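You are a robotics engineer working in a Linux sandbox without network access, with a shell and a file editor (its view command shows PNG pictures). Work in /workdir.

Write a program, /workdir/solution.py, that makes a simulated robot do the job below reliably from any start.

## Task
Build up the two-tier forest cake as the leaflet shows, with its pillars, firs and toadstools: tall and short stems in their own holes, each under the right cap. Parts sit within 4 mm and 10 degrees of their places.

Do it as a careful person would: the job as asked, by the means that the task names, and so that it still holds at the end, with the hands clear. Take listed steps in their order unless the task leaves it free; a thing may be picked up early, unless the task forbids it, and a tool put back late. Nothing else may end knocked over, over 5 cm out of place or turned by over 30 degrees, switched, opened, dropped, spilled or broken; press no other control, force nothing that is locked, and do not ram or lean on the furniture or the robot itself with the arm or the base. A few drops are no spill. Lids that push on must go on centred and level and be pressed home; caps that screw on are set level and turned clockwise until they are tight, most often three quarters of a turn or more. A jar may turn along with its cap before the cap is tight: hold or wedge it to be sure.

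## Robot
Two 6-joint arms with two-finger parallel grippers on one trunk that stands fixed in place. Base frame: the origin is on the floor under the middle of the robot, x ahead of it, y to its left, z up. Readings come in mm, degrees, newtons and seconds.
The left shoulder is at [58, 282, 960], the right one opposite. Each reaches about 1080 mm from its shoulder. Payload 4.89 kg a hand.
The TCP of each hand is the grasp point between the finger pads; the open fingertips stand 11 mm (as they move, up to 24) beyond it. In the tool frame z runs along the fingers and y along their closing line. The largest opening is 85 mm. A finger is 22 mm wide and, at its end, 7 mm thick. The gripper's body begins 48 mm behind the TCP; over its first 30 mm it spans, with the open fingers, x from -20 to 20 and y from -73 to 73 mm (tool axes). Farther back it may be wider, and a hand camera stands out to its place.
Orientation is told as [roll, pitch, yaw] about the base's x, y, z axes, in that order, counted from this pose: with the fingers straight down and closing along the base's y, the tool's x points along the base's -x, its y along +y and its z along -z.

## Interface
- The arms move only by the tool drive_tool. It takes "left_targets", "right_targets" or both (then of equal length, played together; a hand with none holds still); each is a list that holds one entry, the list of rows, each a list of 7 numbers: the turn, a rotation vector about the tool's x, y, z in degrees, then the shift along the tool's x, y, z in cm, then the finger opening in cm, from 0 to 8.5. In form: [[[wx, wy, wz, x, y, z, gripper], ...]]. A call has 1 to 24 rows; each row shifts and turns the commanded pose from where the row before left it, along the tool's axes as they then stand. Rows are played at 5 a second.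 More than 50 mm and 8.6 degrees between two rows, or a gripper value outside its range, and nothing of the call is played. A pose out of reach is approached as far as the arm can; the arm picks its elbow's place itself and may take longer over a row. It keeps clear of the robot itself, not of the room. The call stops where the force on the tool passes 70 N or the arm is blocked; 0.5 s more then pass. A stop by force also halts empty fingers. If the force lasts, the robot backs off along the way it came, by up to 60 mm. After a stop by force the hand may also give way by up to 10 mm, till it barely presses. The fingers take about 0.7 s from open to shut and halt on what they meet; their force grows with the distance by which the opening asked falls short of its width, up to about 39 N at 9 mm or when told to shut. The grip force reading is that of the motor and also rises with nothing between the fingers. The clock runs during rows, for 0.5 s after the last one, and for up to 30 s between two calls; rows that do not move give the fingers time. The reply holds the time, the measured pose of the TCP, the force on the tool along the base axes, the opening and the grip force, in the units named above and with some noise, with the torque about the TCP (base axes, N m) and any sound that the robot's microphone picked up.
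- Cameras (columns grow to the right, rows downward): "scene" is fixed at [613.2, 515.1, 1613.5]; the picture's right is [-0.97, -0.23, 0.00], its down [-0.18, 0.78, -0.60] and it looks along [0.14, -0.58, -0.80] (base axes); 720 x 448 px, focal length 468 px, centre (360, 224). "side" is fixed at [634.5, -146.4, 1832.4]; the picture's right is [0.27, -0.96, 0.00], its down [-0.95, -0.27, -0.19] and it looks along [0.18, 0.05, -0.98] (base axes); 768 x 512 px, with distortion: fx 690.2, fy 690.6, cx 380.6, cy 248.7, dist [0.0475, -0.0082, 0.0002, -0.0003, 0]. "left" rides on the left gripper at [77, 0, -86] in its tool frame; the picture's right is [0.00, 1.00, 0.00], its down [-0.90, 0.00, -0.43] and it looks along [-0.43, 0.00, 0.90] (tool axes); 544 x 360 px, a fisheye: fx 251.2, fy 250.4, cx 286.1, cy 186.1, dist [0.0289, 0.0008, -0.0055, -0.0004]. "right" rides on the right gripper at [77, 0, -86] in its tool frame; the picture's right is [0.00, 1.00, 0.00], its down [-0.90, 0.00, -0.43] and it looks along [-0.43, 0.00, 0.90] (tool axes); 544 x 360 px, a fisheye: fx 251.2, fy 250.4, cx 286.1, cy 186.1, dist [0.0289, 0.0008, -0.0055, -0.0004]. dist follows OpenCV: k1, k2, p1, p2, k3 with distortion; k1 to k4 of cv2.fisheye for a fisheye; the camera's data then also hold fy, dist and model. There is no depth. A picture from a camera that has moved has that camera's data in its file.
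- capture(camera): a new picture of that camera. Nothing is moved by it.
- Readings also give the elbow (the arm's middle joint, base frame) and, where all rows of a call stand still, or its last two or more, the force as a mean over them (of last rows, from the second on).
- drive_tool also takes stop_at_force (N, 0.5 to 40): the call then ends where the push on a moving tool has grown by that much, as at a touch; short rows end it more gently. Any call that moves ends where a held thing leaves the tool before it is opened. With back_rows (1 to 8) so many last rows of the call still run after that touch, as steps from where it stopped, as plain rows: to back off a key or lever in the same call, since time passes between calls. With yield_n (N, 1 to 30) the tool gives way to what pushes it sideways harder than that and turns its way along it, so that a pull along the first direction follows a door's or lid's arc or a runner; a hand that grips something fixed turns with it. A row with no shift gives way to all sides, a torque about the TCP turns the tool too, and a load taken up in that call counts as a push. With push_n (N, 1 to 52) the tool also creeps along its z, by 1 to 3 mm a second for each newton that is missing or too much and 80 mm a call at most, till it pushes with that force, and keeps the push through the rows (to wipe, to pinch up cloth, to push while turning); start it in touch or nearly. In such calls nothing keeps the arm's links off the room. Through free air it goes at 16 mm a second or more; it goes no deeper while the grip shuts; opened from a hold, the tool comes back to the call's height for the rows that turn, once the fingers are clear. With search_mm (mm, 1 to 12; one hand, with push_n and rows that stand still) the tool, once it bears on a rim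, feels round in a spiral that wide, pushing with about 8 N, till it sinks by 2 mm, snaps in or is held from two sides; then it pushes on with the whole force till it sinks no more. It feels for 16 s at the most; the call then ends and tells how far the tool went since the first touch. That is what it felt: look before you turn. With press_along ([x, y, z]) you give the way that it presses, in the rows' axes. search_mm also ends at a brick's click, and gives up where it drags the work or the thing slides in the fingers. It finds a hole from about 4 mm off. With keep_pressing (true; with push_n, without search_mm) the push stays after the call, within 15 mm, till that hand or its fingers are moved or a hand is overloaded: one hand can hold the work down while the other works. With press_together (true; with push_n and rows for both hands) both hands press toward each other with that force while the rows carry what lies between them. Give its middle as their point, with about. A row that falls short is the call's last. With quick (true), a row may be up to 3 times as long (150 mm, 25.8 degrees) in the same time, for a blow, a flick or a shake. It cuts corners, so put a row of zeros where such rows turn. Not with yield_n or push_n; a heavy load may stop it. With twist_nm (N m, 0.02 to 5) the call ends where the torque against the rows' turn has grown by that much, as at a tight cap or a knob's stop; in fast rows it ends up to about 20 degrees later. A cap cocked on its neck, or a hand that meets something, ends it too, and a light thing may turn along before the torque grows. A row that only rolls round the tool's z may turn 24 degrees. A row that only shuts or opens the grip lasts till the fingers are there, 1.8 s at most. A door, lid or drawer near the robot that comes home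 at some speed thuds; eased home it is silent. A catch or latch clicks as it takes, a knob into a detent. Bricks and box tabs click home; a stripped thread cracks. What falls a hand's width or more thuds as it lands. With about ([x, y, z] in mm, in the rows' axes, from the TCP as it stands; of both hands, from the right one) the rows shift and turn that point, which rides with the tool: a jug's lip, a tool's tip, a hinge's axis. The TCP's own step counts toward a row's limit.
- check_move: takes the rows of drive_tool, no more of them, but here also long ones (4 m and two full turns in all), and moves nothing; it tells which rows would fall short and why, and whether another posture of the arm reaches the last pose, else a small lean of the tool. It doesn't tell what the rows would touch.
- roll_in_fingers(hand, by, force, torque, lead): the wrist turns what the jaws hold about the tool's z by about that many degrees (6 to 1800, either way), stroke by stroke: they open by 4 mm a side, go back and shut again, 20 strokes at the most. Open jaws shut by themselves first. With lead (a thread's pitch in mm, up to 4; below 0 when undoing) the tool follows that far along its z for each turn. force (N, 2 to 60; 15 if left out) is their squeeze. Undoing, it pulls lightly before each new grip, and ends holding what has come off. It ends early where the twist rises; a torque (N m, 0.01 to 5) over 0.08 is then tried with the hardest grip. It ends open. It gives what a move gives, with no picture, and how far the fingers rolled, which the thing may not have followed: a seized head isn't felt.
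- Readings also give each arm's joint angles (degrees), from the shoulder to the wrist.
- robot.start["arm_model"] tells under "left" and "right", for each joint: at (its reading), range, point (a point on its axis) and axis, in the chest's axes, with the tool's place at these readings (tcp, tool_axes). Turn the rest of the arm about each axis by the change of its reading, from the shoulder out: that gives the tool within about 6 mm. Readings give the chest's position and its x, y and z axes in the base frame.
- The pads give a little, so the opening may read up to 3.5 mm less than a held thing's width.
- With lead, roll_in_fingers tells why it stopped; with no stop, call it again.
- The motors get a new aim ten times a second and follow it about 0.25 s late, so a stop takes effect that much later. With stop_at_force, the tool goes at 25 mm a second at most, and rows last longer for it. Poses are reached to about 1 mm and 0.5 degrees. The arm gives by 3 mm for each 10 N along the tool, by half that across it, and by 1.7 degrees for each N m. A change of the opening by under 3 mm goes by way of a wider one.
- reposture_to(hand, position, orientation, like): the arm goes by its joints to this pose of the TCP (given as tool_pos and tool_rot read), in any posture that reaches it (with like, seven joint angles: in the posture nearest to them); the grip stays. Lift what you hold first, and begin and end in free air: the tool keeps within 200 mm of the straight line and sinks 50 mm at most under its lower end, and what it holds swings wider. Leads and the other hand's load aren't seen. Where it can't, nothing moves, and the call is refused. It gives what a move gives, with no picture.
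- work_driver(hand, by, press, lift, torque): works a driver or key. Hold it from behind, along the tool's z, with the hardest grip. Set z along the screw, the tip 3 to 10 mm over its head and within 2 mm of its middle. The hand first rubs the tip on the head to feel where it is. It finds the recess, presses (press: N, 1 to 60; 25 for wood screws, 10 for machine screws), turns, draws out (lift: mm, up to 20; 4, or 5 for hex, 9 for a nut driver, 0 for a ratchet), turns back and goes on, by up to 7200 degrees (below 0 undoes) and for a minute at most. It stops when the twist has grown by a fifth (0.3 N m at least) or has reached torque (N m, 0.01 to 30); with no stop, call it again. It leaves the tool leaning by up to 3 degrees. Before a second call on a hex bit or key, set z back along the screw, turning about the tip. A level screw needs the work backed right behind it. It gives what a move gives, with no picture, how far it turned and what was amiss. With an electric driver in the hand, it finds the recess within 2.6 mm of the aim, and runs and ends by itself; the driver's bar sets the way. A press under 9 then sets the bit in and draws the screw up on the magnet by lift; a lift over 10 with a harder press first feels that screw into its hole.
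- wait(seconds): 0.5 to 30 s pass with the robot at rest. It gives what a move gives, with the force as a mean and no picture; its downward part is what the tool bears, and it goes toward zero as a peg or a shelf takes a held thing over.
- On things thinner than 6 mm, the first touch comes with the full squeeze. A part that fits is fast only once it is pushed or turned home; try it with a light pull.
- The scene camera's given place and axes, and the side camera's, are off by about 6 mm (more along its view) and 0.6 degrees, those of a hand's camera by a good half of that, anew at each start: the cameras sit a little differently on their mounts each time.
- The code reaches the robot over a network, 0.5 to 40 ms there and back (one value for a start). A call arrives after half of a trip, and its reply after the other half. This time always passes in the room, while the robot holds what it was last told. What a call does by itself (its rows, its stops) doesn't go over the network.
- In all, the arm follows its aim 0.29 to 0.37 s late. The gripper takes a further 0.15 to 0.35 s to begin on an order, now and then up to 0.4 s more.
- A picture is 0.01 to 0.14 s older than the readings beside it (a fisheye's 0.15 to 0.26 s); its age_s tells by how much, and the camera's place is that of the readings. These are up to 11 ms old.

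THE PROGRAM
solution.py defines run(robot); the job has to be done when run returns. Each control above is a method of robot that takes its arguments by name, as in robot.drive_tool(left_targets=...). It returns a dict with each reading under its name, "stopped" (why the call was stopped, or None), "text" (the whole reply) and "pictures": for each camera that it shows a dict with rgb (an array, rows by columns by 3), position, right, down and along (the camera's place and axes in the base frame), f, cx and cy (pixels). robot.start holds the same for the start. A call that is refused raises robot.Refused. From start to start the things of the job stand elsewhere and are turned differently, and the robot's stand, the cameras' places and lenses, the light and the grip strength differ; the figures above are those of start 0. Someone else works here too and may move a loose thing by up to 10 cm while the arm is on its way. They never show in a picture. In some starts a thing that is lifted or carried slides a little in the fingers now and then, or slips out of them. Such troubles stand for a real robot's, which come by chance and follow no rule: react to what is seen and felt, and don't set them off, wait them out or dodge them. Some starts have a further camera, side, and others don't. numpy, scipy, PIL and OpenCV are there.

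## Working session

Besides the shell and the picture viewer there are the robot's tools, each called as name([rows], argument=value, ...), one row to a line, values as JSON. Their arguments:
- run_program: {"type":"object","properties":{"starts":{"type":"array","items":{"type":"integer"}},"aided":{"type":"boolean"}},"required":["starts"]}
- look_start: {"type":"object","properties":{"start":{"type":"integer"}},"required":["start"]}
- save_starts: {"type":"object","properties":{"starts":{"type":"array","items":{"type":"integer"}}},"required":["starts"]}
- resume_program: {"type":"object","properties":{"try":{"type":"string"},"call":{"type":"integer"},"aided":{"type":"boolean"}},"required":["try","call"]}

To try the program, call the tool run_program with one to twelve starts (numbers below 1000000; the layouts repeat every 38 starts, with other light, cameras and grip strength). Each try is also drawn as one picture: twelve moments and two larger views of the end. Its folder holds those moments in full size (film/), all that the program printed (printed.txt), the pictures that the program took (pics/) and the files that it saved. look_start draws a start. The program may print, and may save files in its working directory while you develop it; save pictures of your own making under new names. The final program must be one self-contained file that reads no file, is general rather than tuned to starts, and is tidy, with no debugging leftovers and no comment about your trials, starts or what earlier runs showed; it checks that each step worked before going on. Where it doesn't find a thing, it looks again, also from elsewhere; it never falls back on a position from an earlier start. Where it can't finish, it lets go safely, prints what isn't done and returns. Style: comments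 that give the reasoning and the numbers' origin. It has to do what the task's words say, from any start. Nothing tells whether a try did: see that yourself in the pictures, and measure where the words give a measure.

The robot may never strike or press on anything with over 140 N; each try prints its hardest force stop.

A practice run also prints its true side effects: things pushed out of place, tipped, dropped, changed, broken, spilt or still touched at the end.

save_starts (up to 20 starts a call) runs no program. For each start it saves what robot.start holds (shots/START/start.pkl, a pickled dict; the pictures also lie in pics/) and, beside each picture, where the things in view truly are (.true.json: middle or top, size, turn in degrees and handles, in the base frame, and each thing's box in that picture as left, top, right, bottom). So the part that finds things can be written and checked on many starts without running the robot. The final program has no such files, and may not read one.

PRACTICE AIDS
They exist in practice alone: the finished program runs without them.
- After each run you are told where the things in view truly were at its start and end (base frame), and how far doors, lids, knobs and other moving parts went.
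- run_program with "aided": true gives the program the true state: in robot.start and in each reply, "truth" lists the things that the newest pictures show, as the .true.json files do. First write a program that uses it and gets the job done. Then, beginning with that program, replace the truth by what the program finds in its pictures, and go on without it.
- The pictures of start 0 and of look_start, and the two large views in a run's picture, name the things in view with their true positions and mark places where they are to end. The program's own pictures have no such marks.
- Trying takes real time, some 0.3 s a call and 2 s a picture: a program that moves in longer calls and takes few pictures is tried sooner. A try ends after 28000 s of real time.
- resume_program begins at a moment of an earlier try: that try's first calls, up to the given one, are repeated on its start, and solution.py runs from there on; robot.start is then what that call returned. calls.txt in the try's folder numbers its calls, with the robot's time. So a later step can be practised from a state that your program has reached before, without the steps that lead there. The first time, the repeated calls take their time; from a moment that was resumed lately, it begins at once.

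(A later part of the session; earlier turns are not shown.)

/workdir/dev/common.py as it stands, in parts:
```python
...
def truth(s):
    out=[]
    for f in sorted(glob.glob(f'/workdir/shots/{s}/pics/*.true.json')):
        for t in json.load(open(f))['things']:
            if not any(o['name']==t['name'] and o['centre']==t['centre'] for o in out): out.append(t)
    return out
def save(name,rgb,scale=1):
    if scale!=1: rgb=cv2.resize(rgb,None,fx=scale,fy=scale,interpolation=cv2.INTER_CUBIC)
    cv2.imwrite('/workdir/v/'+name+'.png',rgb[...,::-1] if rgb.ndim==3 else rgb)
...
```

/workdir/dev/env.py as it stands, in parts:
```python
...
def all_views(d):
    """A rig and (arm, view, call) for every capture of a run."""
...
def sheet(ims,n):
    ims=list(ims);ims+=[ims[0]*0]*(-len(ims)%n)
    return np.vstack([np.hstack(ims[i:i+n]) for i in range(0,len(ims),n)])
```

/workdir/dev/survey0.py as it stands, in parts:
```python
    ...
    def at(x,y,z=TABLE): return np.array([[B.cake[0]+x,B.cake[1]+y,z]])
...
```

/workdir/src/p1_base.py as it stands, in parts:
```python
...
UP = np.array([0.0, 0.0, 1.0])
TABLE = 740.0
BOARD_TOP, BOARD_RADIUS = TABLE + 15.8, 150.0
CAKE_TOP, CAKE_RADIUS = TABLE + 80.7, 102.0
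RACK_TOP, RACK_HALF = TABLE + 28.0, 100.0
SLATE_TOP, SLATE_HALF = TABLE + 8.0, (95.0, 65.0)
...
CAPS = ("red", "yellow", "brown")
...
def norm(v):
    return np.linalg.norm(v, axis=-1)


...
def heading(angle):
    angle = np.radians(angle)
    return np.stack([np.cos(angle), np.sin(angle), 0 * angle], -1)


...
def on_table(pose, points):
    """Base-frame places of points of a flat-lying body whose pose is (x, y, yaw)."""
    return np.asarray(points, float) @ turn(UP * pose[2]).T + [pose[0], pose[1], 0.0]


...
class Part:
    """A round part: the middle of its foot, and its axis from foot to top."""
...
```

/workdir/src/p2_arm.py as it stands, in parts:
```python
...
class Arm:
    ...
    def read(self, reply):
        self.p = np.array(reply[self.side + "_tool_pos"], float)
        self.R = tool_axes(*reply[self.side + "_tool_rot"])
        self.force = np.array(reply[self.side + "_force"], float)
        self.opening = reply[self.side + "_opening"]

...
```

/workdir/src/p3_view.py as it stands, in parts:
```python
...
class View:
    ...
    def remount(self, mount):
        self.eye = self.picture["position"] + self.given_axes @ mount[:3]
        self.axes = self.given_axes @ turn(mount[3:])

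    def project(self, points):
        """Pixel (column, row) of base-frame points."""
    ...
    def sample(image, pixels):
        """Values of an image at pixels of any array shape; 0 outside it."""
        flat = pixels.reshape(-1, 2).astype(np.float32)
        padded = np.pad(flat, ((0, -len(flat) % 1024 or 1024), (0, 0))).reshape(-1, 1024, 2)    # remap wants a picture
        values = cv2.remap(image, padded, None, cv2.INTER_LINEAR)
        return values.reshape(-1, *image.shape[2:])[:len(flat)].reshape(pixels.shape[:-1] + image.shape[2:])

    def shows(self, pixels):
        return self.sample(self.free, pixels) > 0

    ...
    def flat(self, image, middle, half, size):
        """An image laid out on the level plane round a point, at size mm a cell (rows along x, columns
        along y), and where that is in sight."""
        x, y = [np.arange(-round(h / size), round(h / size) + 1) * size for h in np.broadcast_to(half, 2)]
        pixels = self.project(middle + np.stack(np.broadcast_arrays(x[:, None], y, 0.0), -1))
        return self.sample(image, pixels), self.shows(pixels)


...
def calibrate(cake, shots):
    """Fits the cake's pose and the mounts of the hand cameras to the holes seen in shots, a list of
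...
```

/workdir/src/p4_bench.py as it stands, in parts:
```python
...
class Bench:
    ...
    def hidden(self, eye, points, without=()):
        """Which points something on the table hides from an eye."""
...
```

run_program(starts=[6,15,19,26,32,37], aided=true)

```text
start 6: the program ran to its end; ended at 89 s after 63 calls; force stops 0; side effects: none; picture: runs/009_start6/film.png
truly, at the start (base frame, mm): forest cake middle [796.0, -198.0, 780.0], turned -87.0 degrees; cake pillar middle [898.0, 180.0, 801.0], turned -90.0 degrees; cake pillar middle [898.0, 130.0, 801.0], turned -90.0 degrees; cake pillar middle [898.0, 80.0, 801.0], turned -90.0 degrees; cake pillar middle [898.0, 30.0, 801.0], turned -90.0 degrees; small cake tier middle [958.0, -470.0, 791.0], turned -96.0 degrees; tall toadstool stem middle [798.0, 130.0, 788.0], turned -90.0 degrees; red toadstool cap middle [736.0, -414.0, 758.0], turned -72.0 degrees; short toadstool stem middle [781.0, 235.0, 747.0], turned -1.0 degrees; yellow toadstool cap middle [691.0, -496.0, 759.0], turned -72.0 degrees; short toadstool stem middle [748.0, 30.0, 777.0], turned -90.0 degrees; brown toadstool cap middle [775.0, -536.0, 758.0], turned -72.0 degrees; tall toadstool stem middle [807.0, -8.0, 772.0], turned -136.0 degrees; yellow toadstool cap middle [711.0, -557.0, 759.0], turned -72.0 degrees; short toadstool stem middle [748.0, 80.0, 777.0], turned -90.0 degrees; brown toadstool cap middle [671.0, -435.0, 758.0], turned -72.0 degrees
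truly, at the end (base frame, mm): forest cake middle [796.0, -198.0, 780.0], turned -87.0 degrees; cake pillar middle [898.0, 180.0, 801.0], turned -90.0 degrees; cake pillar middle [898.0, 130.0, 801.0], turned -90.0 degrees; cake pillar middle [898.0, 80.0, 801.0], turned -90.0 degrees; cake pillar middle [898.0, 30.0, 801.0], turned -90.0 degrees; small cake tier middle [958.0, -470.0, 791.0], turned -96.0 degrees; tall toadstool stem middle [798.0, 130.0, 788.0], turned -90.0 degrees; red toadstool cap middle [736.0, -414.0, 758.0], turned -72.0 degrees; short toadstool stem middle [781.0, 235.0, 747.0], turned -1.0 degrees; yellow toadstool cap middle [691.0, -496.0, 759.0], turned -72.0 degrees; short toadstool stem middle [748.0, 30.0, 777.0], turned -90.0 degrees; brown toadstool cap middle [775.0, -536.0, 758.0], turned -72.0 degrees; tall toadstool stem middle [807.0, -8.0, 772.0], turned -136.0 degrees; yellow toadstool cap middle [711.0, -557.0, 759.0], turned -72.0 degrees; short toadstool stem middle [748.0, 80.0, 777.0], turned -90.0 degrees; brown toadstool cap middle [671.0, -435.0, 758.0], turned -72.0 degrees

start 15: the program ran to its end; ended at 88 s after 62 calls; force stops 0; side effects: none; picture: runs/009_start15/film.png
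truly, at the start (base frame, mm): forest cake middle [814.0, 20.0, 780.0], turned 8.0 degrees; cake pillar middle [911.0, 381.0, 801.0], turned -89.0 degrees; cake pillar middle [912.0, 331.0, 801.0], turned -89.0 degrees; cake pillar middle [912.0, 281.0, 801.0], turned -89.0 degrees; cake pillar middle [913.0, 231.0, 801.0], turned -89.0 degrees; small cake tier middle [870.0, -247.0, 791.0], turned -76.0 degrees; tall toadstool stem middle [812.0, 330.0, 788.0], turned -89.0 degrees; red toadstool cap middle [742.0, -254.0, 758.0], turned -99.0 degrees; short toadstool stem middle [708.0, 400.0, 761.0], turned -102.0 degrees; yellow toadstool cap middle [665.0, -307.0, 759.0], turned -99.0 degrees; short toadstool stem middle [763.0, 229.0, 777.0], turned -89.0 degrees; brown toadstool cap middle [722.0, -380.0, 758.0], turned -99.0 degrees; tall toadstool stem middle [813.0, 230.0, 788.0], turned -89.0 degrees; yellow toadstool cap middle [655.0, -370.0, 759.0], turned -99.0 degrees; short toadstool stem middle [708.0, 265.0, 747.0], turned -88.0 degrees; brown toadstool cap middle [637.0, -232.0, 756.0], turned -106.0 degrees
truly, at the end (base frame, mm): forest cake middle [814.0, 20.0, 780.0], turned 8.0 degrees; cake pillar middle [911.0, 381.0, 801.0], turned -89.0 degrees; cake pillar middle [912.0, 331.0, 801.0], turned -89.0 degrees; cake pillar middle [912.0, 281.0, 801.0], turned -89.0 degrees; cake pillar middle [913.0, 231.0, 801.0], turned -89.0 degrees; small cake tier middle [870.0, -247.0, 791.0], turned -76.0 degrees; tall toadstool stem middle [812.0, 330.0, 788.0], turned -89.0 degrees; red toadstool cap middle [742.0, -254.0, 758.0], turned -99.0 degrees; short toadstool stem middle [708.0, 400.0, 761.0], turned -102.0 degrees; yellow toadstool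 cap middle [665.0, -307.0, 759.0], turned -99.0 degrees; short toadstool stem middle [763.0, 229.0, 777.0], turned -89.0 degrees; brown toadstool cap middle [722.0, -380.0, 758.0], turned -99.0 degrees; tall toadstool stem middle [813.0, 230.0, 788.0], turned -89.0 degrees; yellow toadstool cap middle [655.0, -370.0, 759.0], turned -99.0 degrees; short toadstool stem middle [708.0, 265.0, 747.0], turned -88.0 degrees; brown toadstool cap middle [637.0, -232.0, 756.0], turned -106.0 degrees

start 19: the program ran to its end; ended at 84 s after 62 calls; force stops 0; side effects: none; picture: runs/009_start19/film.png
truly, at the start (base frame, mm): forest cake middle [826.0, -122.0, 780.0], turned 4.0 degrees; cake pillar middle [888.0, 237.0, 801.0], turned -91.0 degrees; cake pillar middle [887.0, 187.0, 801.0], turned -91.0 degrees; cake pillar middle [886.0, 137.0, 801.0], turned -91.0 degrees; cake pillar middle [886.0, 87.0, 801.0], turned -91.0 degrees; small cake tier middle [926.0, -434.0, 791.0], turned -170.0 degrees; tall toadstool stem middle [787.0, 188.0, 788.0], turned -91.0 degrees; red toadstool cap middle [758.0, -372.0, 758.0], turned -37.0 degrees; short toadstool stem middle [757.0, 290.0, 761.0], turned -7.0 degrees; yellow toadstool cap middle [693.0, -448.0, 759.0], turned -90.0 degrees; short toadstool stem middle [680.0, 100.0, 747.0], turned 85.0 degrees; brown toadstool cap middle [762.0, -512.0, 758.0], turned -90.0 degrees; tall toadstool stem middle [786.0, 88.0, 788.0], turned -91.0 degrees; yellow toadstool cap middle [686.0, -498.0, 759.0], turned 21.0 degrees; short toadstool stem middle [700.0, 166.0, 761.0], turned 129.0 degrees; brown toadstool cap middle [676.0, -394.0, 758.0], turned 89.0 degrees
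truly, at the end (base frame, mm): forest cake middle [826.0, -122.0, 780.0], turned 4.0 degrees; cake pillar middle [888.0, 237.0, 801.0], turned -91.0 degrees; cake pillar middle [887.0, 187.0, 801.0], turned -91.0 degrees; cake pillar middle [886.0, 137.0, 801.0], turned -91.0 degrees; cake pillar middle [886.0, 87.0, 801.0], turned -91.0 degrees; small cake tier middle [926.0, -434.0, 791.0], turned -170.0 degrees; tall toadstool stem middle [787.0, 188.0, 788.0], turned -91.0 degrees; red toadstool cap middle [758.0, -372.0, 758.0], turned -37.0 degrees; short toadstool stem middle [757.0, 290.0, 761.0], turned -7.0 degrees; yellow toadstool cap middle [693.0, -448.0, 759.0], turned -90.0 degrees; short toadstool stem middle [680.0, 100.0, 747.0], turned 85.0 degrees; brown toadstool cap middle [762.0, -512.0, 758.0], turned -90.0 degrees; tall toadstool stem middle [786.0, 88.0, 788.0], turned -91.0 degrees; yellow toadstool cap middle [686.0, -498.0, 759.0], turned 21.0 degrees; short toadstool stem middle [700.0, 166.0, 761.0], turned 129.0 degrees; brown toadstool cap middle [676.0, -394.0, 758.0], turned 89.0 degrees

start 26: the program ran to its end; ended at 93 s after 63 calls; force stops 0; side effects: none; picture: runs/009_start26/film.png
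truly, at the start (base frame, mm): forest cake middle [813.0, -185.0, 780.0], turned -90.0 degrees; cake pillar middle [898.0, 180.0, 801.0], turned -90.0 degrees; cake pillar middle [898.0, 130.0, 801.0], turned -90.0 degrees; cake pillar middle [898.0, 80.0, 801.0], turned -90.0 degrees; cake pillar middle [898.0, 30.0, 801.0], turned -90.0 degrees; small cake tier middle [875.0, -492.0, 791.0], turned -114.0 degrees; tall toadstool stem middle [798.0, 130.0, 788.0], turned -90.0 degrees; red toadstool cap middle [736.0, -410.0, 758.0], turned 122.0 degrees; short toadstool stem middle [783.0, 228.0, 761.0], turned 25.0 degrees; yellow toadstool cap middle [667.0, -501.0, 759.0], turned -89.0 degrees; short toadstool stem middle [767.0, -21.0, 747.0], turned 175.0 degrees; brown toadstool cap middle [736.0, -564.0, 758.0], turned -89.0 degrees; tall toadstool stem middle [798.0, 30.0, 788.0], turned -90.0 degrees; yellow toadstool cap middle [662.0, -552.0, 759.0], turned 150.0 degrees; short toadstool stem middle [693.0, 63.0, 747.0], turned -89.0 degrees; brown toadstool cap middle [665.0, -437.0, 758.0], turned -89.0 degrees
truly, at the end (base frame, mm): forest cake middle [813.0, -185.0, 780.0], turned -90.0 degrees; cake pillar middle [898.0, 180.0, 801.0], turned -90.0 degrees; cake pillar middle [898.0, 130.0, 801.0], turned -90.0 degrees; cake pillar middle [898.0, 80.0, 801.0], turned -90.0 degrees; cake pillar middle [898.0, 30.0, 801.0], turned -90.0 degrees; small cake tier middle [875.0, -492.0, 791.0], turned -114.0 degrees; tall toadstool stem middle [798.0, 130.0, 788.0], turned -90.0 degrees; red toadstool cap middle [736.0, -410.0, 758.0], turned 122.0 degrees; short toadstool stem middle [783.0, 228.0, 761.0], turned 25.0 degrees; yellow toadstool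 cap middle [667.0, -501.0, 759.0], turned -89.0 degrees; short toadstool stem middle [767.0, -21.0, 747.0], turned 175.0 degrees; brown toadstool cap middle [736.0, -564.0, 758.0], turned -89.0 degrees; tall toadstool stem middle [798.0, 30.0, 788.0], turned -90.0 degrees; yellow toadstool cap middle [662.0, -552.0, 759.0], turned 150.0 degrees; short toadstool stem middle [693.0, 63.0, 747.0], turned -89.0 degrees; brown toadstool cap middle [665.0, -437.0, 758.0], turned -89.0 degrees

start 32: the program ran to its end; ended at 80 s after 62 calls; force stops 0; side effects: none; picture: runs/009_start32/film.png
truly, at the start (base frame, mm): forest cake middle [824.0, -71.0, 780.0], turned -92.0 degrees; cake pillar middle [938.0, 283.0, 801.0], turned -89.0 degrees; cake pillar middle [939.0, 234.0, 801.0], turned -89.0 degrees; cake pillar middle [940.0, 184.0, 801.0], turned -89.0 degrees; cake pillar middle [941.0, 134.0, 801.0], turned -89.0 degrees; small cake tier middle [979.0, -346.0, 791.0], turned -83.0 degrees; tall toadstool stem middle [839.0, 232.0, 788.0], turned -89.0 degrees; red toadstool cap middle [793.0, -366.0, 758.0], turned -105.0 degrees; short toadstool stem middle [743.0, 357.0, 761.0], turned -8.0 degrees; yellow toadstool cap middle [711.0, -410.0, 759.0], turned -105.0 degrees; short toadstool stem middle [791.0, 131.0, 777.0], turned -89.0 degrees; brown toadstool cap middle [760.0, -489.0, 758.0], turned -105.0 degrees; tall toadstool stem middle [841.0, 132.0, 788.0], turned -89.0 degrees; yellow toadstool cap middle [695.0, -472.0, 759.0], turned -105.0 degrees; short toadstool stem middle [733.0, 200.0, 747.0], turned 80.0 degrees; brown toadstool cap middle [688.0, -337.0, 755.0], turned 97.0 degrees
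truly, at the end (base frame, mm): forest cake middle [824.0, -71.0, 780.0], turned -92.0 degrees; cake pillar middle [938.0, 283.0, 801.0], turned -89.0 degrees; cake pillar middle [939.0, 234.0, 801.0], turned -89.0 degrees; cake pillar middle [940.0, 184.0, 801.0], turned -89.0 degrees; cake pillar middle [941.0, 134.0, 801.0], turned -89.0 degrees; small cake tier middle [979.0, -346.0, 791.0], turned -83.0 degrees; tall toadstool stem middle [839.0, 232.0, 788.0], turned -89.0 degrees; red toadstool cap middle [793.0, -366.0, 758.0], turned -105.0 degrees; short toadstool stem middle [743.0, 357.0, 761.0], turned -8.0 degrees; yellow toadstool cap middle [711.0, -410.0, 759.0], turned -105.0 degrees; short toadstool stem middle [791.0, 131.0, 777.0], turned -89.0 degrees; brown toadstool cap middle [760.0, -489.0, 758.0], turned -105.0 degrees; tall toadstool stem middle [841.0, 132.0, 788.0], turned -89.0 degrees; yellow toadstool cap middle [695.0, -472.0, 759.0], turned -105.0 degrees; short toadstool stem middle [733.0, 200.0, 747.0], turned 80.0 degrees; brown toadstool cap middle [688.0, -337.0, 755.0], turned 97.0 degrees

start 37: the program ran to its end; ended at 87 s after 62 calls; force stops 0; side effects: none; picture: runs/009_start37/film.png
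truly, at the start (base frame, mm): forest cake middle [852.0, -35.0, 780.0], turned -171.0 degrees; cake pillar middle [922.0, 330.0, 801.0], turned -89.0 degrees; cake pillar middle [922.0, 280.0, 801.0], turned -89.0 degrees; cake pillar middle [923.0, 230.0, 801.0], turned -89.0 degrees; cake pillar middle [923.0, 180.0, 801.0], turned -89.0 degrees; small cake tier middle [895.0, -326.0, 791.0], turned 80.0 degrees; tall toadstool stem middle [822.0, 279.0, 788.0], turned -89.0 degrees; red toadstool cap middle [757.0, -256.0, 758.0], turned -90.0 degrees; short toadstool stem middle [772.0, 328.0, 777.0], turned -89.0 degrees; yellow toadstool cap middle [689.0, -320.0, 759.0], turned -90.0 degrees; short toadstool stem middle [773.0, 178.0, 777.0], turned -89.0 degrees; brown toadstool cap middle [757.0, -384.0, 758.0], turned -90.0 degrees; tall toadstool stem middle [823.0, 179.0, 788.0], turned -89.0 degrees; yellow toadstool cap middle [791.0, -455.0, 751.0], turned 57.0 degrees; short toadstool stem middle [705.0, 249.0, 761.0], turned 17.0 degrees; brown toadstool cap middle [689.0, -256.0, 758.0], turned -90.0 degrees
truly, at the end (base frame, mm): forest cake middle [852.0, -35.0, 780.0], turned -171.0 degrees; cake pillar middle [922.0, 330.0, 801.0], turned -89.0 degrees; cake pillar middle [922.0, 280.0, 801.0], turned -89.0 degrees; cake pillar middle [923.0, 230.0, 801.0], turned -89.0 degrees; cake pillar middle [923.0, 180.0, 801.0], turned -89.0 degrees; small cake tier middle [895.0, -326.0, 791.0], turned 80.0 degrees; tall toadstool stem middle [822.0, 279.0, 788.0], turned -89.0 degrees; red toadstool cap middle [757.0, -256.0, 758.0], turned -90.0 degrees; short toadstool stem middle [772.0, 328.0, 777.0], turned -89.0 degrees; yellow toadstool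 cap middle [689.0, -320.0, 759.0], turned -90.0 degrees; short toadstool stem middle [773.0, 178.0, 777.0], turned -89.0 degrees; brown toadstool cap middle [757.0, -384.0, 758.0], turned -90.0 degrees; tall toadstool stem middle [823.0, 179.0, 788.0], turned -89.0 degrees; yellow toadstool cap middle [791.0, -455.0, 751.0], turned 57.0 degrees; short toadstool stem middle [705.0, 249.0, 761.0], turned 17.0 degrees; brown toadstool cap middle [689.0, -256.0, 758.0], turned -90.0 degrees
```

```bash
cd /workdir; cat /tmp/top.txt; ls -la --time-style=full-iso runs/009_start*/log.pk; for s in runs/009*; do grep -v '^$' $s/printed.txt | cut -c1-130 | sed -n '3,4p'; done
```

```text
top - 06:25:30 up 50 min,  0 users,  load average: 0.15, 0.08, 0.02
Tasks: 96 total, 1 running, 95 sleep, 0 d-sleep, 0 stopped, 0 zombie
%Cpu(s):  0.0 us,  2.3 sy,  0.0 ni, 95.3 id,  0.0 wa,  0.0 hi,  0.0 si,  2.3 st 
MiB Mem :   3984.8 total,   2972.9 free,    857.7 used,    373.9 buff/cache     
MiB Swap:      0.0 total,      0.0 free,      0.0 used.   3127.1 avail Mem 

  PID USER      PR  NI    VIRT    RES    SHR S  %CPU  %MEM     TIME+ COMMAND
    1 root      10 -10   70460  17160  10164 S   0.0   0.4   0:10.37 process_a+
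    2 root      20   0       0      0      0 S   0.0   0.0   0:00.00 kthreadd
    3 root      20   0       0      0      0 S   0.0   0.0   0:00.00 pool_work+
    4 root       0 -20       0      0      0 I   0.0   0.0   0:00.00 kworker/R+
    5 root       0 -20       0      0      0 I   0.0   0.0   0:00.00 kworker/R+
    6 root       0 -20       0      0      0 I   0.0   0.0   0:00.00 kworker/R+
    7 root       0 -20       0      0      0 I   0.0   0.0   0:00.00 kworker/R+
    8 root       0 -20       0      0      0 I   0.0   0.0   0:00.00 kworker/R+
-rw-r--r-- 1 agent agent 256840 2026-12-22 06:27:00.184899729 +0000 runs/009_start15/log.pk
-rw-r--r-- 1 agent agent 257262 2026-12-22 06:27:24.522953047 +0000 runs/009_start19/log.pk
-rw-r--r-- 1 agent agent 262922 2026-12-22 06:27:02.528972444 +0000 runs/009_start26/log.pk
-rw-r--r-- 1 agent agent 255751 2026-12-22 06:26:51.036478479 +0000 runs/009_start32/log.pk
-rw-r--r-- 1 agent agent 257319 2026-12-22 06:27:24.856900909 +0000 runs/009_start37/log.pk
-rw-r--r-- 1 agent agent 262349 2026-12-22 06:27:00.943616031 +0000 runs/009_start6/log.pk
(array([813.2459933 ,  19.23935907,   7.91150321]), np.float64(0.3458223530430047)) [ 0.77112644 -0.96366289 -3.5638598  -0.110711
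[{'name': 'forest cake', 'centre': [814.0, 20.0, 780.0], 'size': [300.0, 300.0, 81.0], 'yaw': 8.0, 'tilt': 0, 'foot_top_z': [740.0
(array([ 826.73456036, -121.63919199,    4.31247753]), np.float64(0.3380518725390971)) [ 1.36032855  0.3491584  -0.08955939 -0.334
  1.95924990e-01 -2.07957188e-03]
(array([ 812.17840697, -185.9358149 ,  269.69005659]), np.float64(0.18946284837855387)) [ 0.50099936  1.67321081 -5.77363441 -0.28
[{'name': 'forest cake', 'centre': [813.0, -185.0, 780.0], 'size': [300.0, 300.0, 81.0], 'yaw': -90.0, 'tilt': 0, 'foot_top_z': [7
(array([824.49157051, -70.87805298, 268.28349191]), np.float64(0.20461339997893901)) [-1.46917435e+00  2.43732997e+00 -9.38872555e
  1.57182465e-03  2.20399057e-01] [ 0.08494208 -1.03591579  8.05867486 -0.37168112  0.22637326  0.11078551]
(array([851.60675304, -35.53623122, 188.88872386]), np.float64(0.26687291421762893)) [ 1.03043499  0.41665319  3.50126299 -0.05792
[{'name': 'forest cake', 'centre': [852.0, -35.0, 780.0], 'size': [300.0, 300.0, 81.0], 'yaw': -171.0, 'tilt': 0, 'foot_top_z': [7
(array([ 795.26645994, -197.62852486,  272.62772526]), np.float64(0.19048266806113645)) [-2.04905408  0.16287584  2.32733184  0.04
[{'name': 'forest cake', 'centre': [796.0, -198.0, 780.0], 'size': [300.0, 300.0, 81.0], 'yaw': -87.0, 'tilt': 0, 'foot_top_z': [7
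```

```bash
cd /workdir; cat > dev/data.py <<'E'
exec(open('/workdir/dev/env.py').read())
NAMES={'cake pillar':'pillar','small cake tier':'tier','tall toadstool stem':'tall','short toadstool stem':'short','red toadstool cap':'red','yellow toadstool cap':'yellow','brown toadstool cap':'brown'}
RUNS=sorted(os.path.basename(d) for d in glob.glob('/workdir/runs/00[89]_*'))
def dataset(d):
    r,rig,vs=all_views(d);s=int(d.split('start')[1]);T=truth(s)
    c=[t for t in T if t['name']=='forest cake'][0]
    shots=[(a,v) for a,v,_ in vs]
    rig.bench.cake,_=calibrate(np.array([*c['centre'][:2],c['yaw']]),shots[2:6]+shots[11:15])
    for a,v in shots: v.remount(a.mount)
    return rig,shots,[t for t in T if t['name'] in NAMES]
def crop(v,P,half=45,scale=3,draw=()):
    c=v.project(P);M=np.array([[scale,0,(half-c[0])*scale],[0,scale,(half-c[1])*scale]])
    im=cv2.warpAffine(v.picture['rgb'],M,(2*half*scale,)*2,flags=cv2.INTER_CUBIC)
    for px,col in draw:
        for u in px: 
            u=(M@[*u,1]).round().astype(int)
            if 0<=u[0]<len(im) and 0<=u[1]<len(im): cv2.circle(im,tuple(map(int,u)),0 if scale<4 else 1,col,-1)
    return im
E
python3 - <<'E'
exec(open('/workdir/dev/data.py').read())
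import collections
S=collections.defaultdict(list)
for d in RUNS:
    rig,shots,T=dataset(d);B=rig.bench
    tints={}
    for a in rig.arms:
        L=[]
        for b,v in shots:
            if b is a:
                im,seen=v.flat(v.log,np.array([*B.cake[:2],TABLE])+[40,0,0],(170,450),5);L.append(np.median(im[seen],axis=0))
        L=np.array(L);tints[a]=np.median(L,axis=0);print(d,a.side,tints[a],L[:,1].round(2),(L[:,0]-L[:,2]).round(2))
    B.loose=[Part(NAMES[t['name']],np.array(t['centre'])-UP*t['size'][2]/2) for t in T if t['tilt']<3]
    for a,v in shots:
        for P in B.loose:
            if P.kind=='tier': continue
            pts=P.at(np.linspace(.35,.7,5)*P.length) if P.kind not in CAPS else P.middle+np.random.uniform(-7,7,(5,3))
            px=v.project(pts);ok=v.shows(px)&~B.hidden(v.eye,pts,[P])&(norm(pts-v.eye)<350)
            S[P.kind]+=list(v.sample(v.log,px)[ok]-tints[a])
        pts=np.array([*B.cake[:2],BOARD_TOP])+heading(np.arange(0,360,30))*138
        for name,pts in (('board',pts),('caketop',np.array([*B.cake[:2],CAKE_TOP+.1])+heading(np.arange(0,360,30))*60),('bark',np.array([*B.cake[:2],790])+heading(np.arange(0,360,30))*103),
                         ('rack',np.mean([P.foot for P in B.loose if P.kind=='pillar'],axis=0)+[-120,0,24]+np.random.uniform(-20,20,(10,3))*[1,2,0]),
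                         ('table',np.array([*B.cake[:2],TABLE])+[60,450,0]+np.random.uniform(-30,30,(10,3))*[1,1,0])):
            px=v.project(pts);ok=v.shows(px)&~B.hidden(v.eye,pts)&(norm(pts-v.eye)<350);S[name]+=list(v.sample(v.log,px)[ok]-tints[a])
for k,c in S.items():
    c=np.array(c);f=np.c_[c.mean(1),c[:,1]-c[:,0],c[:,1]-c[:,2]];print(k,len(c),*np.percentile(f,[5,25,50,75,95],axis=0).T)
E
```

```text
008_start2 left [5.23 5.   4.75] [5.1  5.08 5.02 5.05 4.97 5.15 4.96 4.94 4.99 4.97] [0.45 0.42 0.45 0.43 0.44 0.59 0.42 0.64 0.45 0.57]
008_start2 right [5.18 5.07 4.85] [5.04 5.07 5.17 5.16 5.02 5.13 5.17 5.08 5.01 5.01] [0.32 0.33 0.34 0.38 0.38 0.32 0.3  0.33 0.3  0.3 ]
008_start22 left [4.96 4.83 4.58] [4.92 4.88 4.91 4.88 4.82 4.83 4.73 4.68 4.69 4.83] [0.34 0.33 0.33 0.33 0.35 0.49 0.34 0.53 0.49 0.44]
008_start22 right [5.11 4.96 4.68] [5.03 4.96 5.06 5.05 4.88 4.97 5.02 4.94 4.8  4.81] [0.41 0.44 0.41 0.44 0.46 0.46 0.39 0.42 0.4  0.39]
008_start30 left [5.14 4.97 4.7 ] [5.01 5.06 5.14 4.94 5.03 4.95 5.   4.94 4.84 4.92] [0.43 0.39 0.46 0.42 0.42 0.54 0.39 0.6  0.55 0.51]
008_start30 right [5.36 5.23 4.99] [5.23 5.19 5.17 5.31 5.22 5.24 5.25 5.28 5.17 5.15] [0.34 0.32 0.37 0.33 0.38 0.32 0.31 0.32 0.31 0.33]
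009_start15 left [5.07 4.95 4.69] [5.02 5.1  4.96 4.99 4.89 5.02 4.94 4.91 4.89 4.78] [0.36 0.33 0.38 0.35 0.34 0.53 0.31 0.49 0.46 0.44]
009_start15 right [5.01 4.9  4.66] [5.03 5.   4.91 5.04 4.84 4.89 4.95 4.81 4.85 4.74] [0.34 0.34 0.37 0.38 0.44 0.34 0.34 0.34 0.33 0.36]
009_start19 left [5.09 4.88 4.53] [4.91 4.92 4.85 4.98 4.79 4.87 4.89 4.84 4.91 4.82] [0.5  0.48 0.52 0.51 0.51 0.67 0.5  0.65 0.65 0.58]
009_start19 right [4.98 4.83 4.56] [4.9  4.98 4.84 5.03 4.82 4.8  4.74 4.77 4.87 4.74] [0.4  0.41 0.43 0.44 0.44 0.4  0.38 0.41 0.4  0.39]
009_start26 left [5.21 5.08 4.8 ] [5.14 5.14 5.17 5.04 5.08 5.1  5.07 4.96 5.04 4.89] [0.4  0.39 0.41 0.39 0.42 0.57 0.36 0.5  0.51 0.44]
009_start26 right [5.09 4.94 4.67] [4.99 5.01 5.02 5.1  4.92 4.92 4.9  4.87 4.96 4.9 ] [0.41 0.42 0.44 0.42 0.45 0.39 0.37 0.43 0.39 0.39]
009_start32 left [5.06 4.86 4.58] [4.89 4.88 4.89 4.87 4.85 4.9  4.85 4.74 4.78 4.79] [0.46 0.47 0.48 0.46 0.47 0.64 0.45 0.6  0.61 0.56]
009_start32 right [5.14 4.99 4.74] [5.03 5.07 5.04 5.08 5.09 4.94 4.89 4.93 4.89 4.95] [0.41 0.42 0.43 0.43 0.44 0.41 0.39 0.46 0.39 0.39]
009_start37 left [5.02 4.91 4.64] [4.92 4.95 4.96 4.98 4.88 4.89 4.93 4.85 4.88 4.67] [0.41 0.37 0.41 0.4  0.38 0.54 0.37 0.51 0.51 0.47]
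009_start37 right [5.17 5.03 4.74] [5.09 5.2  5.07 5.18 5.04 4.87 4.99 4.93 5.02 4.94] [0.41 0.38 0.42 0.42 0.46 0.4  0.39 0.4  0.39 0.4 ]
009_start6 left [5.03 4.87 4.59] [4.94 5.03 5.02 4.85 4.92 4.84 4.88 4.86 4.82 4.85] [0.4  0.39 0.4  0.41 0.39 0.56 0.37 0.56 0.54 0.49]
009_start6 right [5.12 4.94 4.64] [5.   5.09 4.98 5.01 4.98 4.82 4.82 4.86 4.87 4.9 ] [0.45 0.47 0.47 0.48 0.53 0.44 0.45 0.5  0.45 0.45]
pillar 478 [-0.35 -0.18 -0.08  0.06  0.28] [-0.01  0.02  0.04  0.06  0.11] [-0.19 -0.13 -0.09 -0.05  0.01]
tall 517 [-0.32 -0.17 -0.05  0.05  0.21] [-0.    0.02  0.04  0.06  0.08] [-0.15 -0.1  -0.06 -0.03  0.01]
red 187 [-0.67 -0.4  -0.22 -0.04  0.14] [-0.68 -0.6  -0.49 -0.35 -0.17] [-0.22 -0.2  -0.18 -0.16 -0.13]
short 492 [-0.27 -0.11  0.04  0.18  0.33] [-0.01  0.03  0.05  0.07  0.09] [-0.15 -0.12 -0.09 -0.06 -0.02]
yellow 299 [-0.34 -0.19 -0.08  0.01  0.09] [-0.11 -0.09 -0.08 -0.07 -0.05] [0.3  0.37 0.42 0.46 0.5 ]
brown 276 [-0.56 -0.43 -0.32 -0.23 -0.1 ] [-0.22 -0.2  -0.18 -0.16 -0.11] [-0.1  -0.06 -0.03 -0.    0.03]
board 633 [-0.58 -0.31 -0.22 -0.13 -0.04] [0.23 0.25 0.26 0.27 0.3 ] [0.23 0.27 0.29 0.31 0.32]
caketop 950 [-0.47  0.    0.22  0.3   0.36] [-0.12 -0.03 -0.01  0.    0.03] [-0.01  0.02  0.04  0.06  0.17]
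bark 279 [-0.98 -0.83 -0.73 -0.62 -0.44] [-0.06  0.    0.06  0.12  0.21] [-0.05  0.    0.07  0.14  0.22]
rack 351 [-0.46 -0.3  -0.17 -0.05  0.05] [-0.15 -0.13 -0.11 -0.1  -0.06] [-0.05 -0.    0.02  0.05  0.08]
table 140 [-0.35  0.13  0.22  0.28  0.33] [-0.01  0.01  0.02  0.04  0.15] [-0.12 -0.09 -0.08 -0.07  0.06]
```

```bash
cd /workdir; python3 - <<'E'
exec(open('/workdir/dev/data.py').read())
rows=[]
for d in ('008_start2','008_start30','009_start26','009_start6','009_start19'):
    rig,shots,T=dataset(d);B=rig.bench
    for t in T:
        if NAMES[t['name']] in ('short','tall') and t['foot_top_z'][0]<745:
            P=np.array(t['centre']);vs=[v for a,v in shots if v.shows(v.project(P[None]))[0]];vs.sort(key=lambda v:norm(v.eye-P))
            rows.append(np.hstack([crop(v,P,30,3) for v in (vs*2)[:6]]))
print(len(rows));save('a',sheet(rows[:14],2),.85)
E
```

```text
13
```

View /workdir/v/a.png

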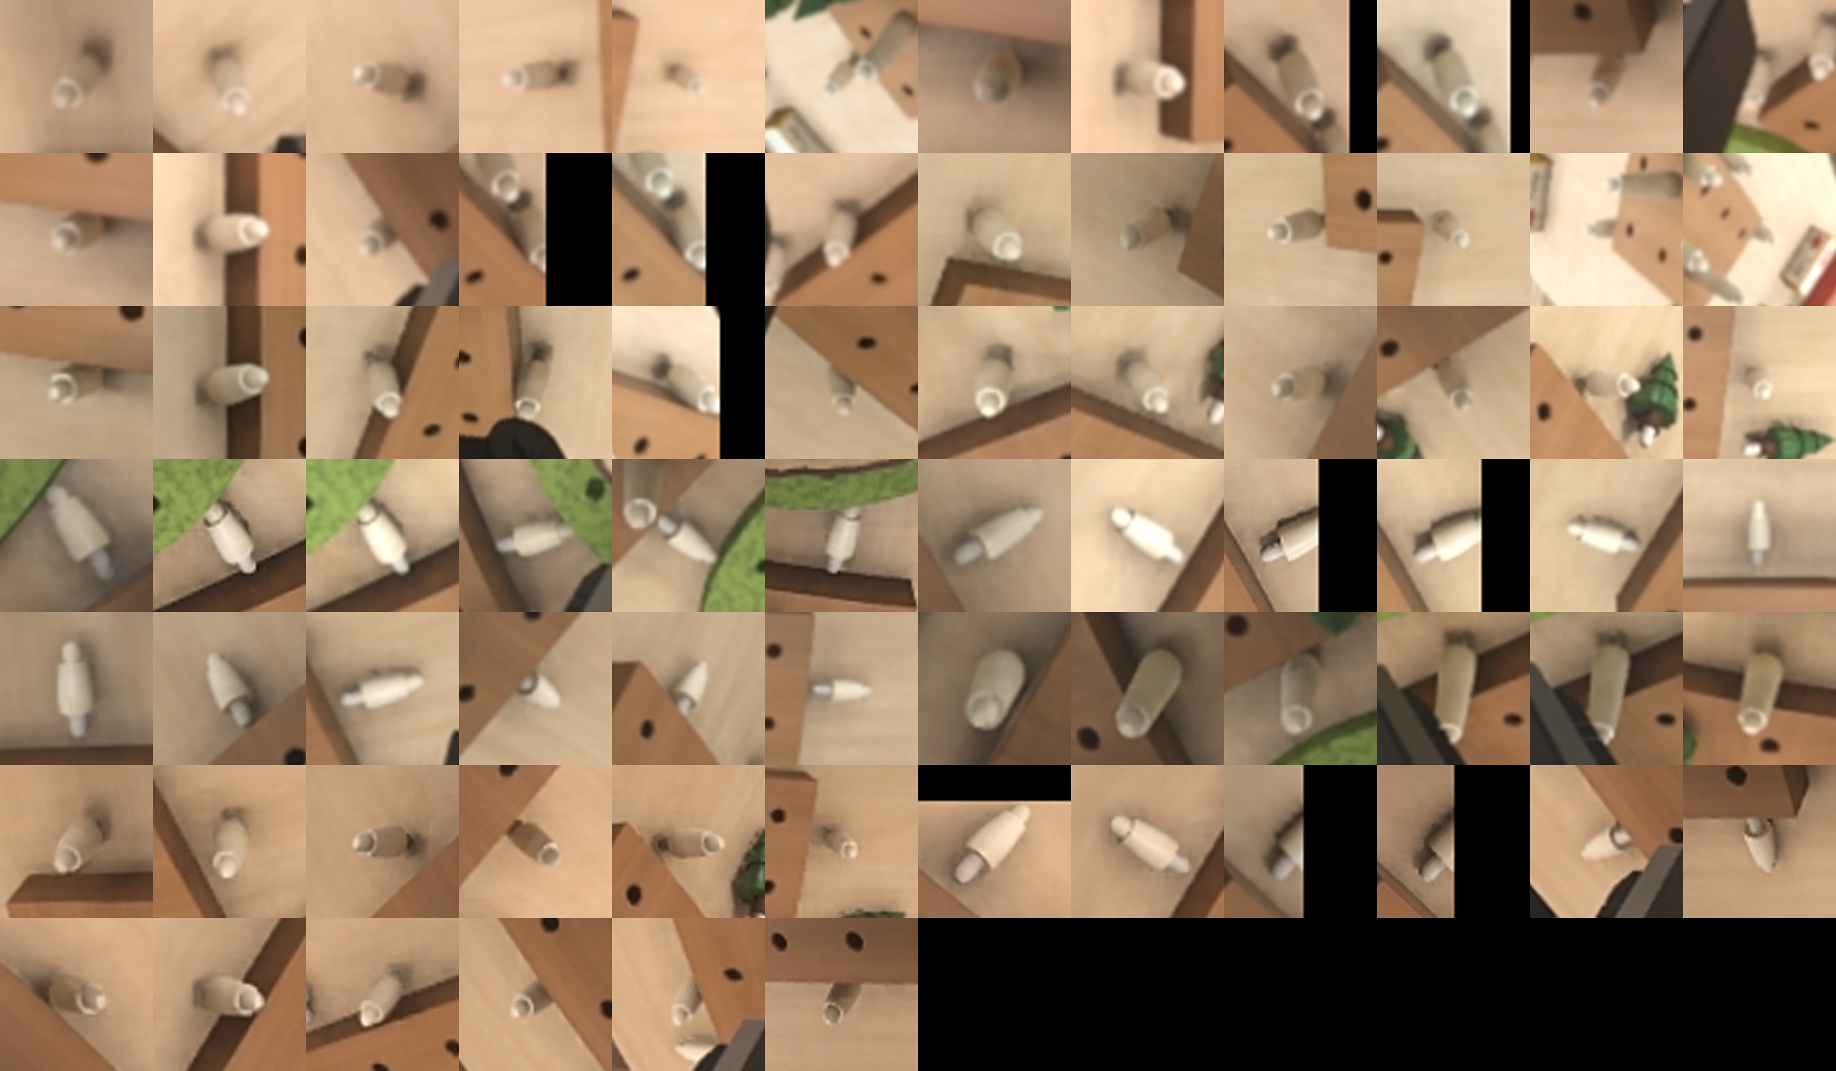

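```bash
cd /workdir; python3 - <<'E'
exec(open('/workdir/dev/data.py').read())
import collections
S=collections.defaultdict(list);slates=[]
for d in RUNS:
    rig,shots,T=dataset(d);B=rig.bench
    tints={}
    B.loose=[Part(NAMES[t['name']],np.array(t['centre'])-UP*t['size'][2]/2) for t in T if t['tilt']<3]
    pil=np.array([P.foot for P in B.loose if P.kind=='pillar']);yaw=[t['yaw'] for t in T if t['name']=='cake pillar'][0]
    B.rack=np.array([*(pil.mean(0)-75*heading(np.float64(yaw+90)))[:2],yaw])
    for a in rig.arms:
        L=[]
        for b,v in shots:
            pts=np.array([*B.cake[:2],BOARD_TOP])+heading(np.arange(0,360,3))*140;px=v.project(pts);ok=v.shows(px)&~B.hidden(v.eye,pts)
            if b is a: L+=list(v.sample(v.log,px)[ok])
        tints[a]=np.median(L,axis=0)-[-.3,-.05,-.37]
    for a,v in shots:
        for P in B.loose:
            if P.kind not in CAPS: continue
            pts=P.middle+np.random.uniform(-7,7,(5,3))
            px=v.project(pts);ok=v.shows(px)&~B.hidden(v.eye,pts,[P])&(norm(pts-v.eye)<350)
            S[P.kind]+=list(v.sample(v.log,px)[ok]-tints[a])
        y=[P for P in B.loose if P.kind in CAPS and P.foot[2]>746]
        tier=[P for P in B.loose if P.kind=='tier'][0]
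        for name,pts in (('board',np.array([*B.cake[:2],BOARD_TOP])+heading(np.arange(0,360,30))*138),('caketop',np.array([*B.cake[:2],CAKE_TOP+.1])+heading(np.arange(0,360,30))*60),('bark',tier.at(35)+heading(np.arange(0,360,30))*49.5),
                         ('plate',tier.at(12.3)+heading(np.arange(0,360,30))*58),
                         ('rack',on_table(B.rack,np.c_[np.random.uniform(-90,90,10),np.full(10,-50),np.full(10,RACK_TOP+.1)])),
                         ('fir',on_table(B.rack,[[x,25,RACK_TOP+h] for x in (25,75) for h in (20,30,40)])),
                         ('slate',np.array([(p.foot+q.foot)/2 for p in y for q in y if 85<norm(p.foot-q.foot)<100]).reshape(-1,3)+.3*UP),
                         ('table',np.array([*B.cake[:2],TABLE])+heading(np.array([-30,-20,-10,0,10,20,30,140,150,160,200,210]))*172)):
            if not len(pts): continue
            px=v.project(pts);ok=v.shows(px)&~B.hidden(v.eye,pts)&(norm(pts-v.eye)<350);S[name]+=list(v.sample(v.log,px)[ok]-tints[a])
    t=[t for t in T if NAMES[t['name']]=='yellow' and t['foot_top_z'][0]==748 and t['tilt']==0]
    if t and len(slates)<6:
        c=np.array([*t[0]['centre'][:2],SLATE_TOP]);v=min([v for a,v in shots if v.shows(v.project(c[None]))[0]],key=lambda v:norm(v.eye-c))
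        X,Y=np.meshgrid(np.arange(-130,130,.8),np.arange(-60,130,.8));im=v.sample(v.picture['rgb'],v.project(on_table([*c[:2],t[0]['yaw']],np.stack([X,Y,X*0+SLATE_TOP],-1))))
        for x in (-100,100): cv2.line(im,(int((x+130)/.8),0),(int((x+130)/.8),999),(0,255,255))
        for x in (-36,104): cv2.line(im,(0,int((x+60)/.8)),(999,int((x+60)/.8)),(0,255,255))
        slates.append(im)
save('a',sheet(slates,3),1.3)
for k,c in S.items():
    c=np.array(c);f=np.c_[c.mean(1),c[:,1]-c[:,0],c[:,1]-c[:,2]];print(k,len(c),*np.percentile(f,[5,25,50,75,95],axis=0).T)
E
```

```text
red 186 [-0.7  -0.46 -0.28 -0.14  0.06] [-0.69 -0.59 -0.5  -0.39 -0.19] [-0.19 -0.17 -0.15 -0.13 -0.11]
yellow 298 [-0.42 -0.24 -0.14 -0.04  0.03] [-0.11 -0.09 -0.08 -0.07 -0.05] [0.32 0.41 0.44 0.47 0.51]
brown 270 [-0.63 -0.49 -0.39 -0.3  -0.17] [-0.22 -0.21 -0.19 -0.17 -0.12] [-0.06 -0.03  0.    0.03  0.06]
board 633 [-0.64 -0.37 -0.29 -0.2  -0.11] [0.22 0.24 0.25 0.26 0.26] [0.26 0.31 0.32 0.33 0.34]
caketop 950 [-0.53 -0.07  0.15  0.23  0.29] [-0.14 -0.04 -0.02 -0.01  0.  ] [0.02 0.05 0.07 0.09 0.2 ]
bark 140 [-1.06 -0.91 -0.75 -0.49 -0.06] [-0.11 -0.07 -0.03  0.03  0.07] [-0.14 -0.12 -0.1  -0.08 -0.05]
plate 179 [-0.39 -0.26 -0.1   0.04  0.16] [0.05 0.07 0.08 0.08 0.09] [-0.15 -0.14 -0.13 -0.12 -0.11]
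rack 420 [-0.52 -0.36 -0.2  -0.12 -0.02] [-0.15 -0.14 -0.14 -0.13 -0.09] [-0.    0.04  0.07  0.09  0.1 ]
fir 242 [-0.96 -0.84 -0.79 -0.71 -0.51] [0.23 0.3  0.33 0.36 0.39] [0.04 0.08 0.11 0.14 0.16]
slate 138 [-0.81 -0.65 -0.57 -0.48 -0.4 ] [0.1  0.11 0.11 0.12 0.13] [-0.23 -0.22 -0.22 -0.21 -0.2 ]
table 434 [-0.06  0.04  0.11  0.16  0.26] [-0.02 -0.01 -0.    0.    0.01] [-0.06 -0.04 -0.03 -0.02 -0.01]
```

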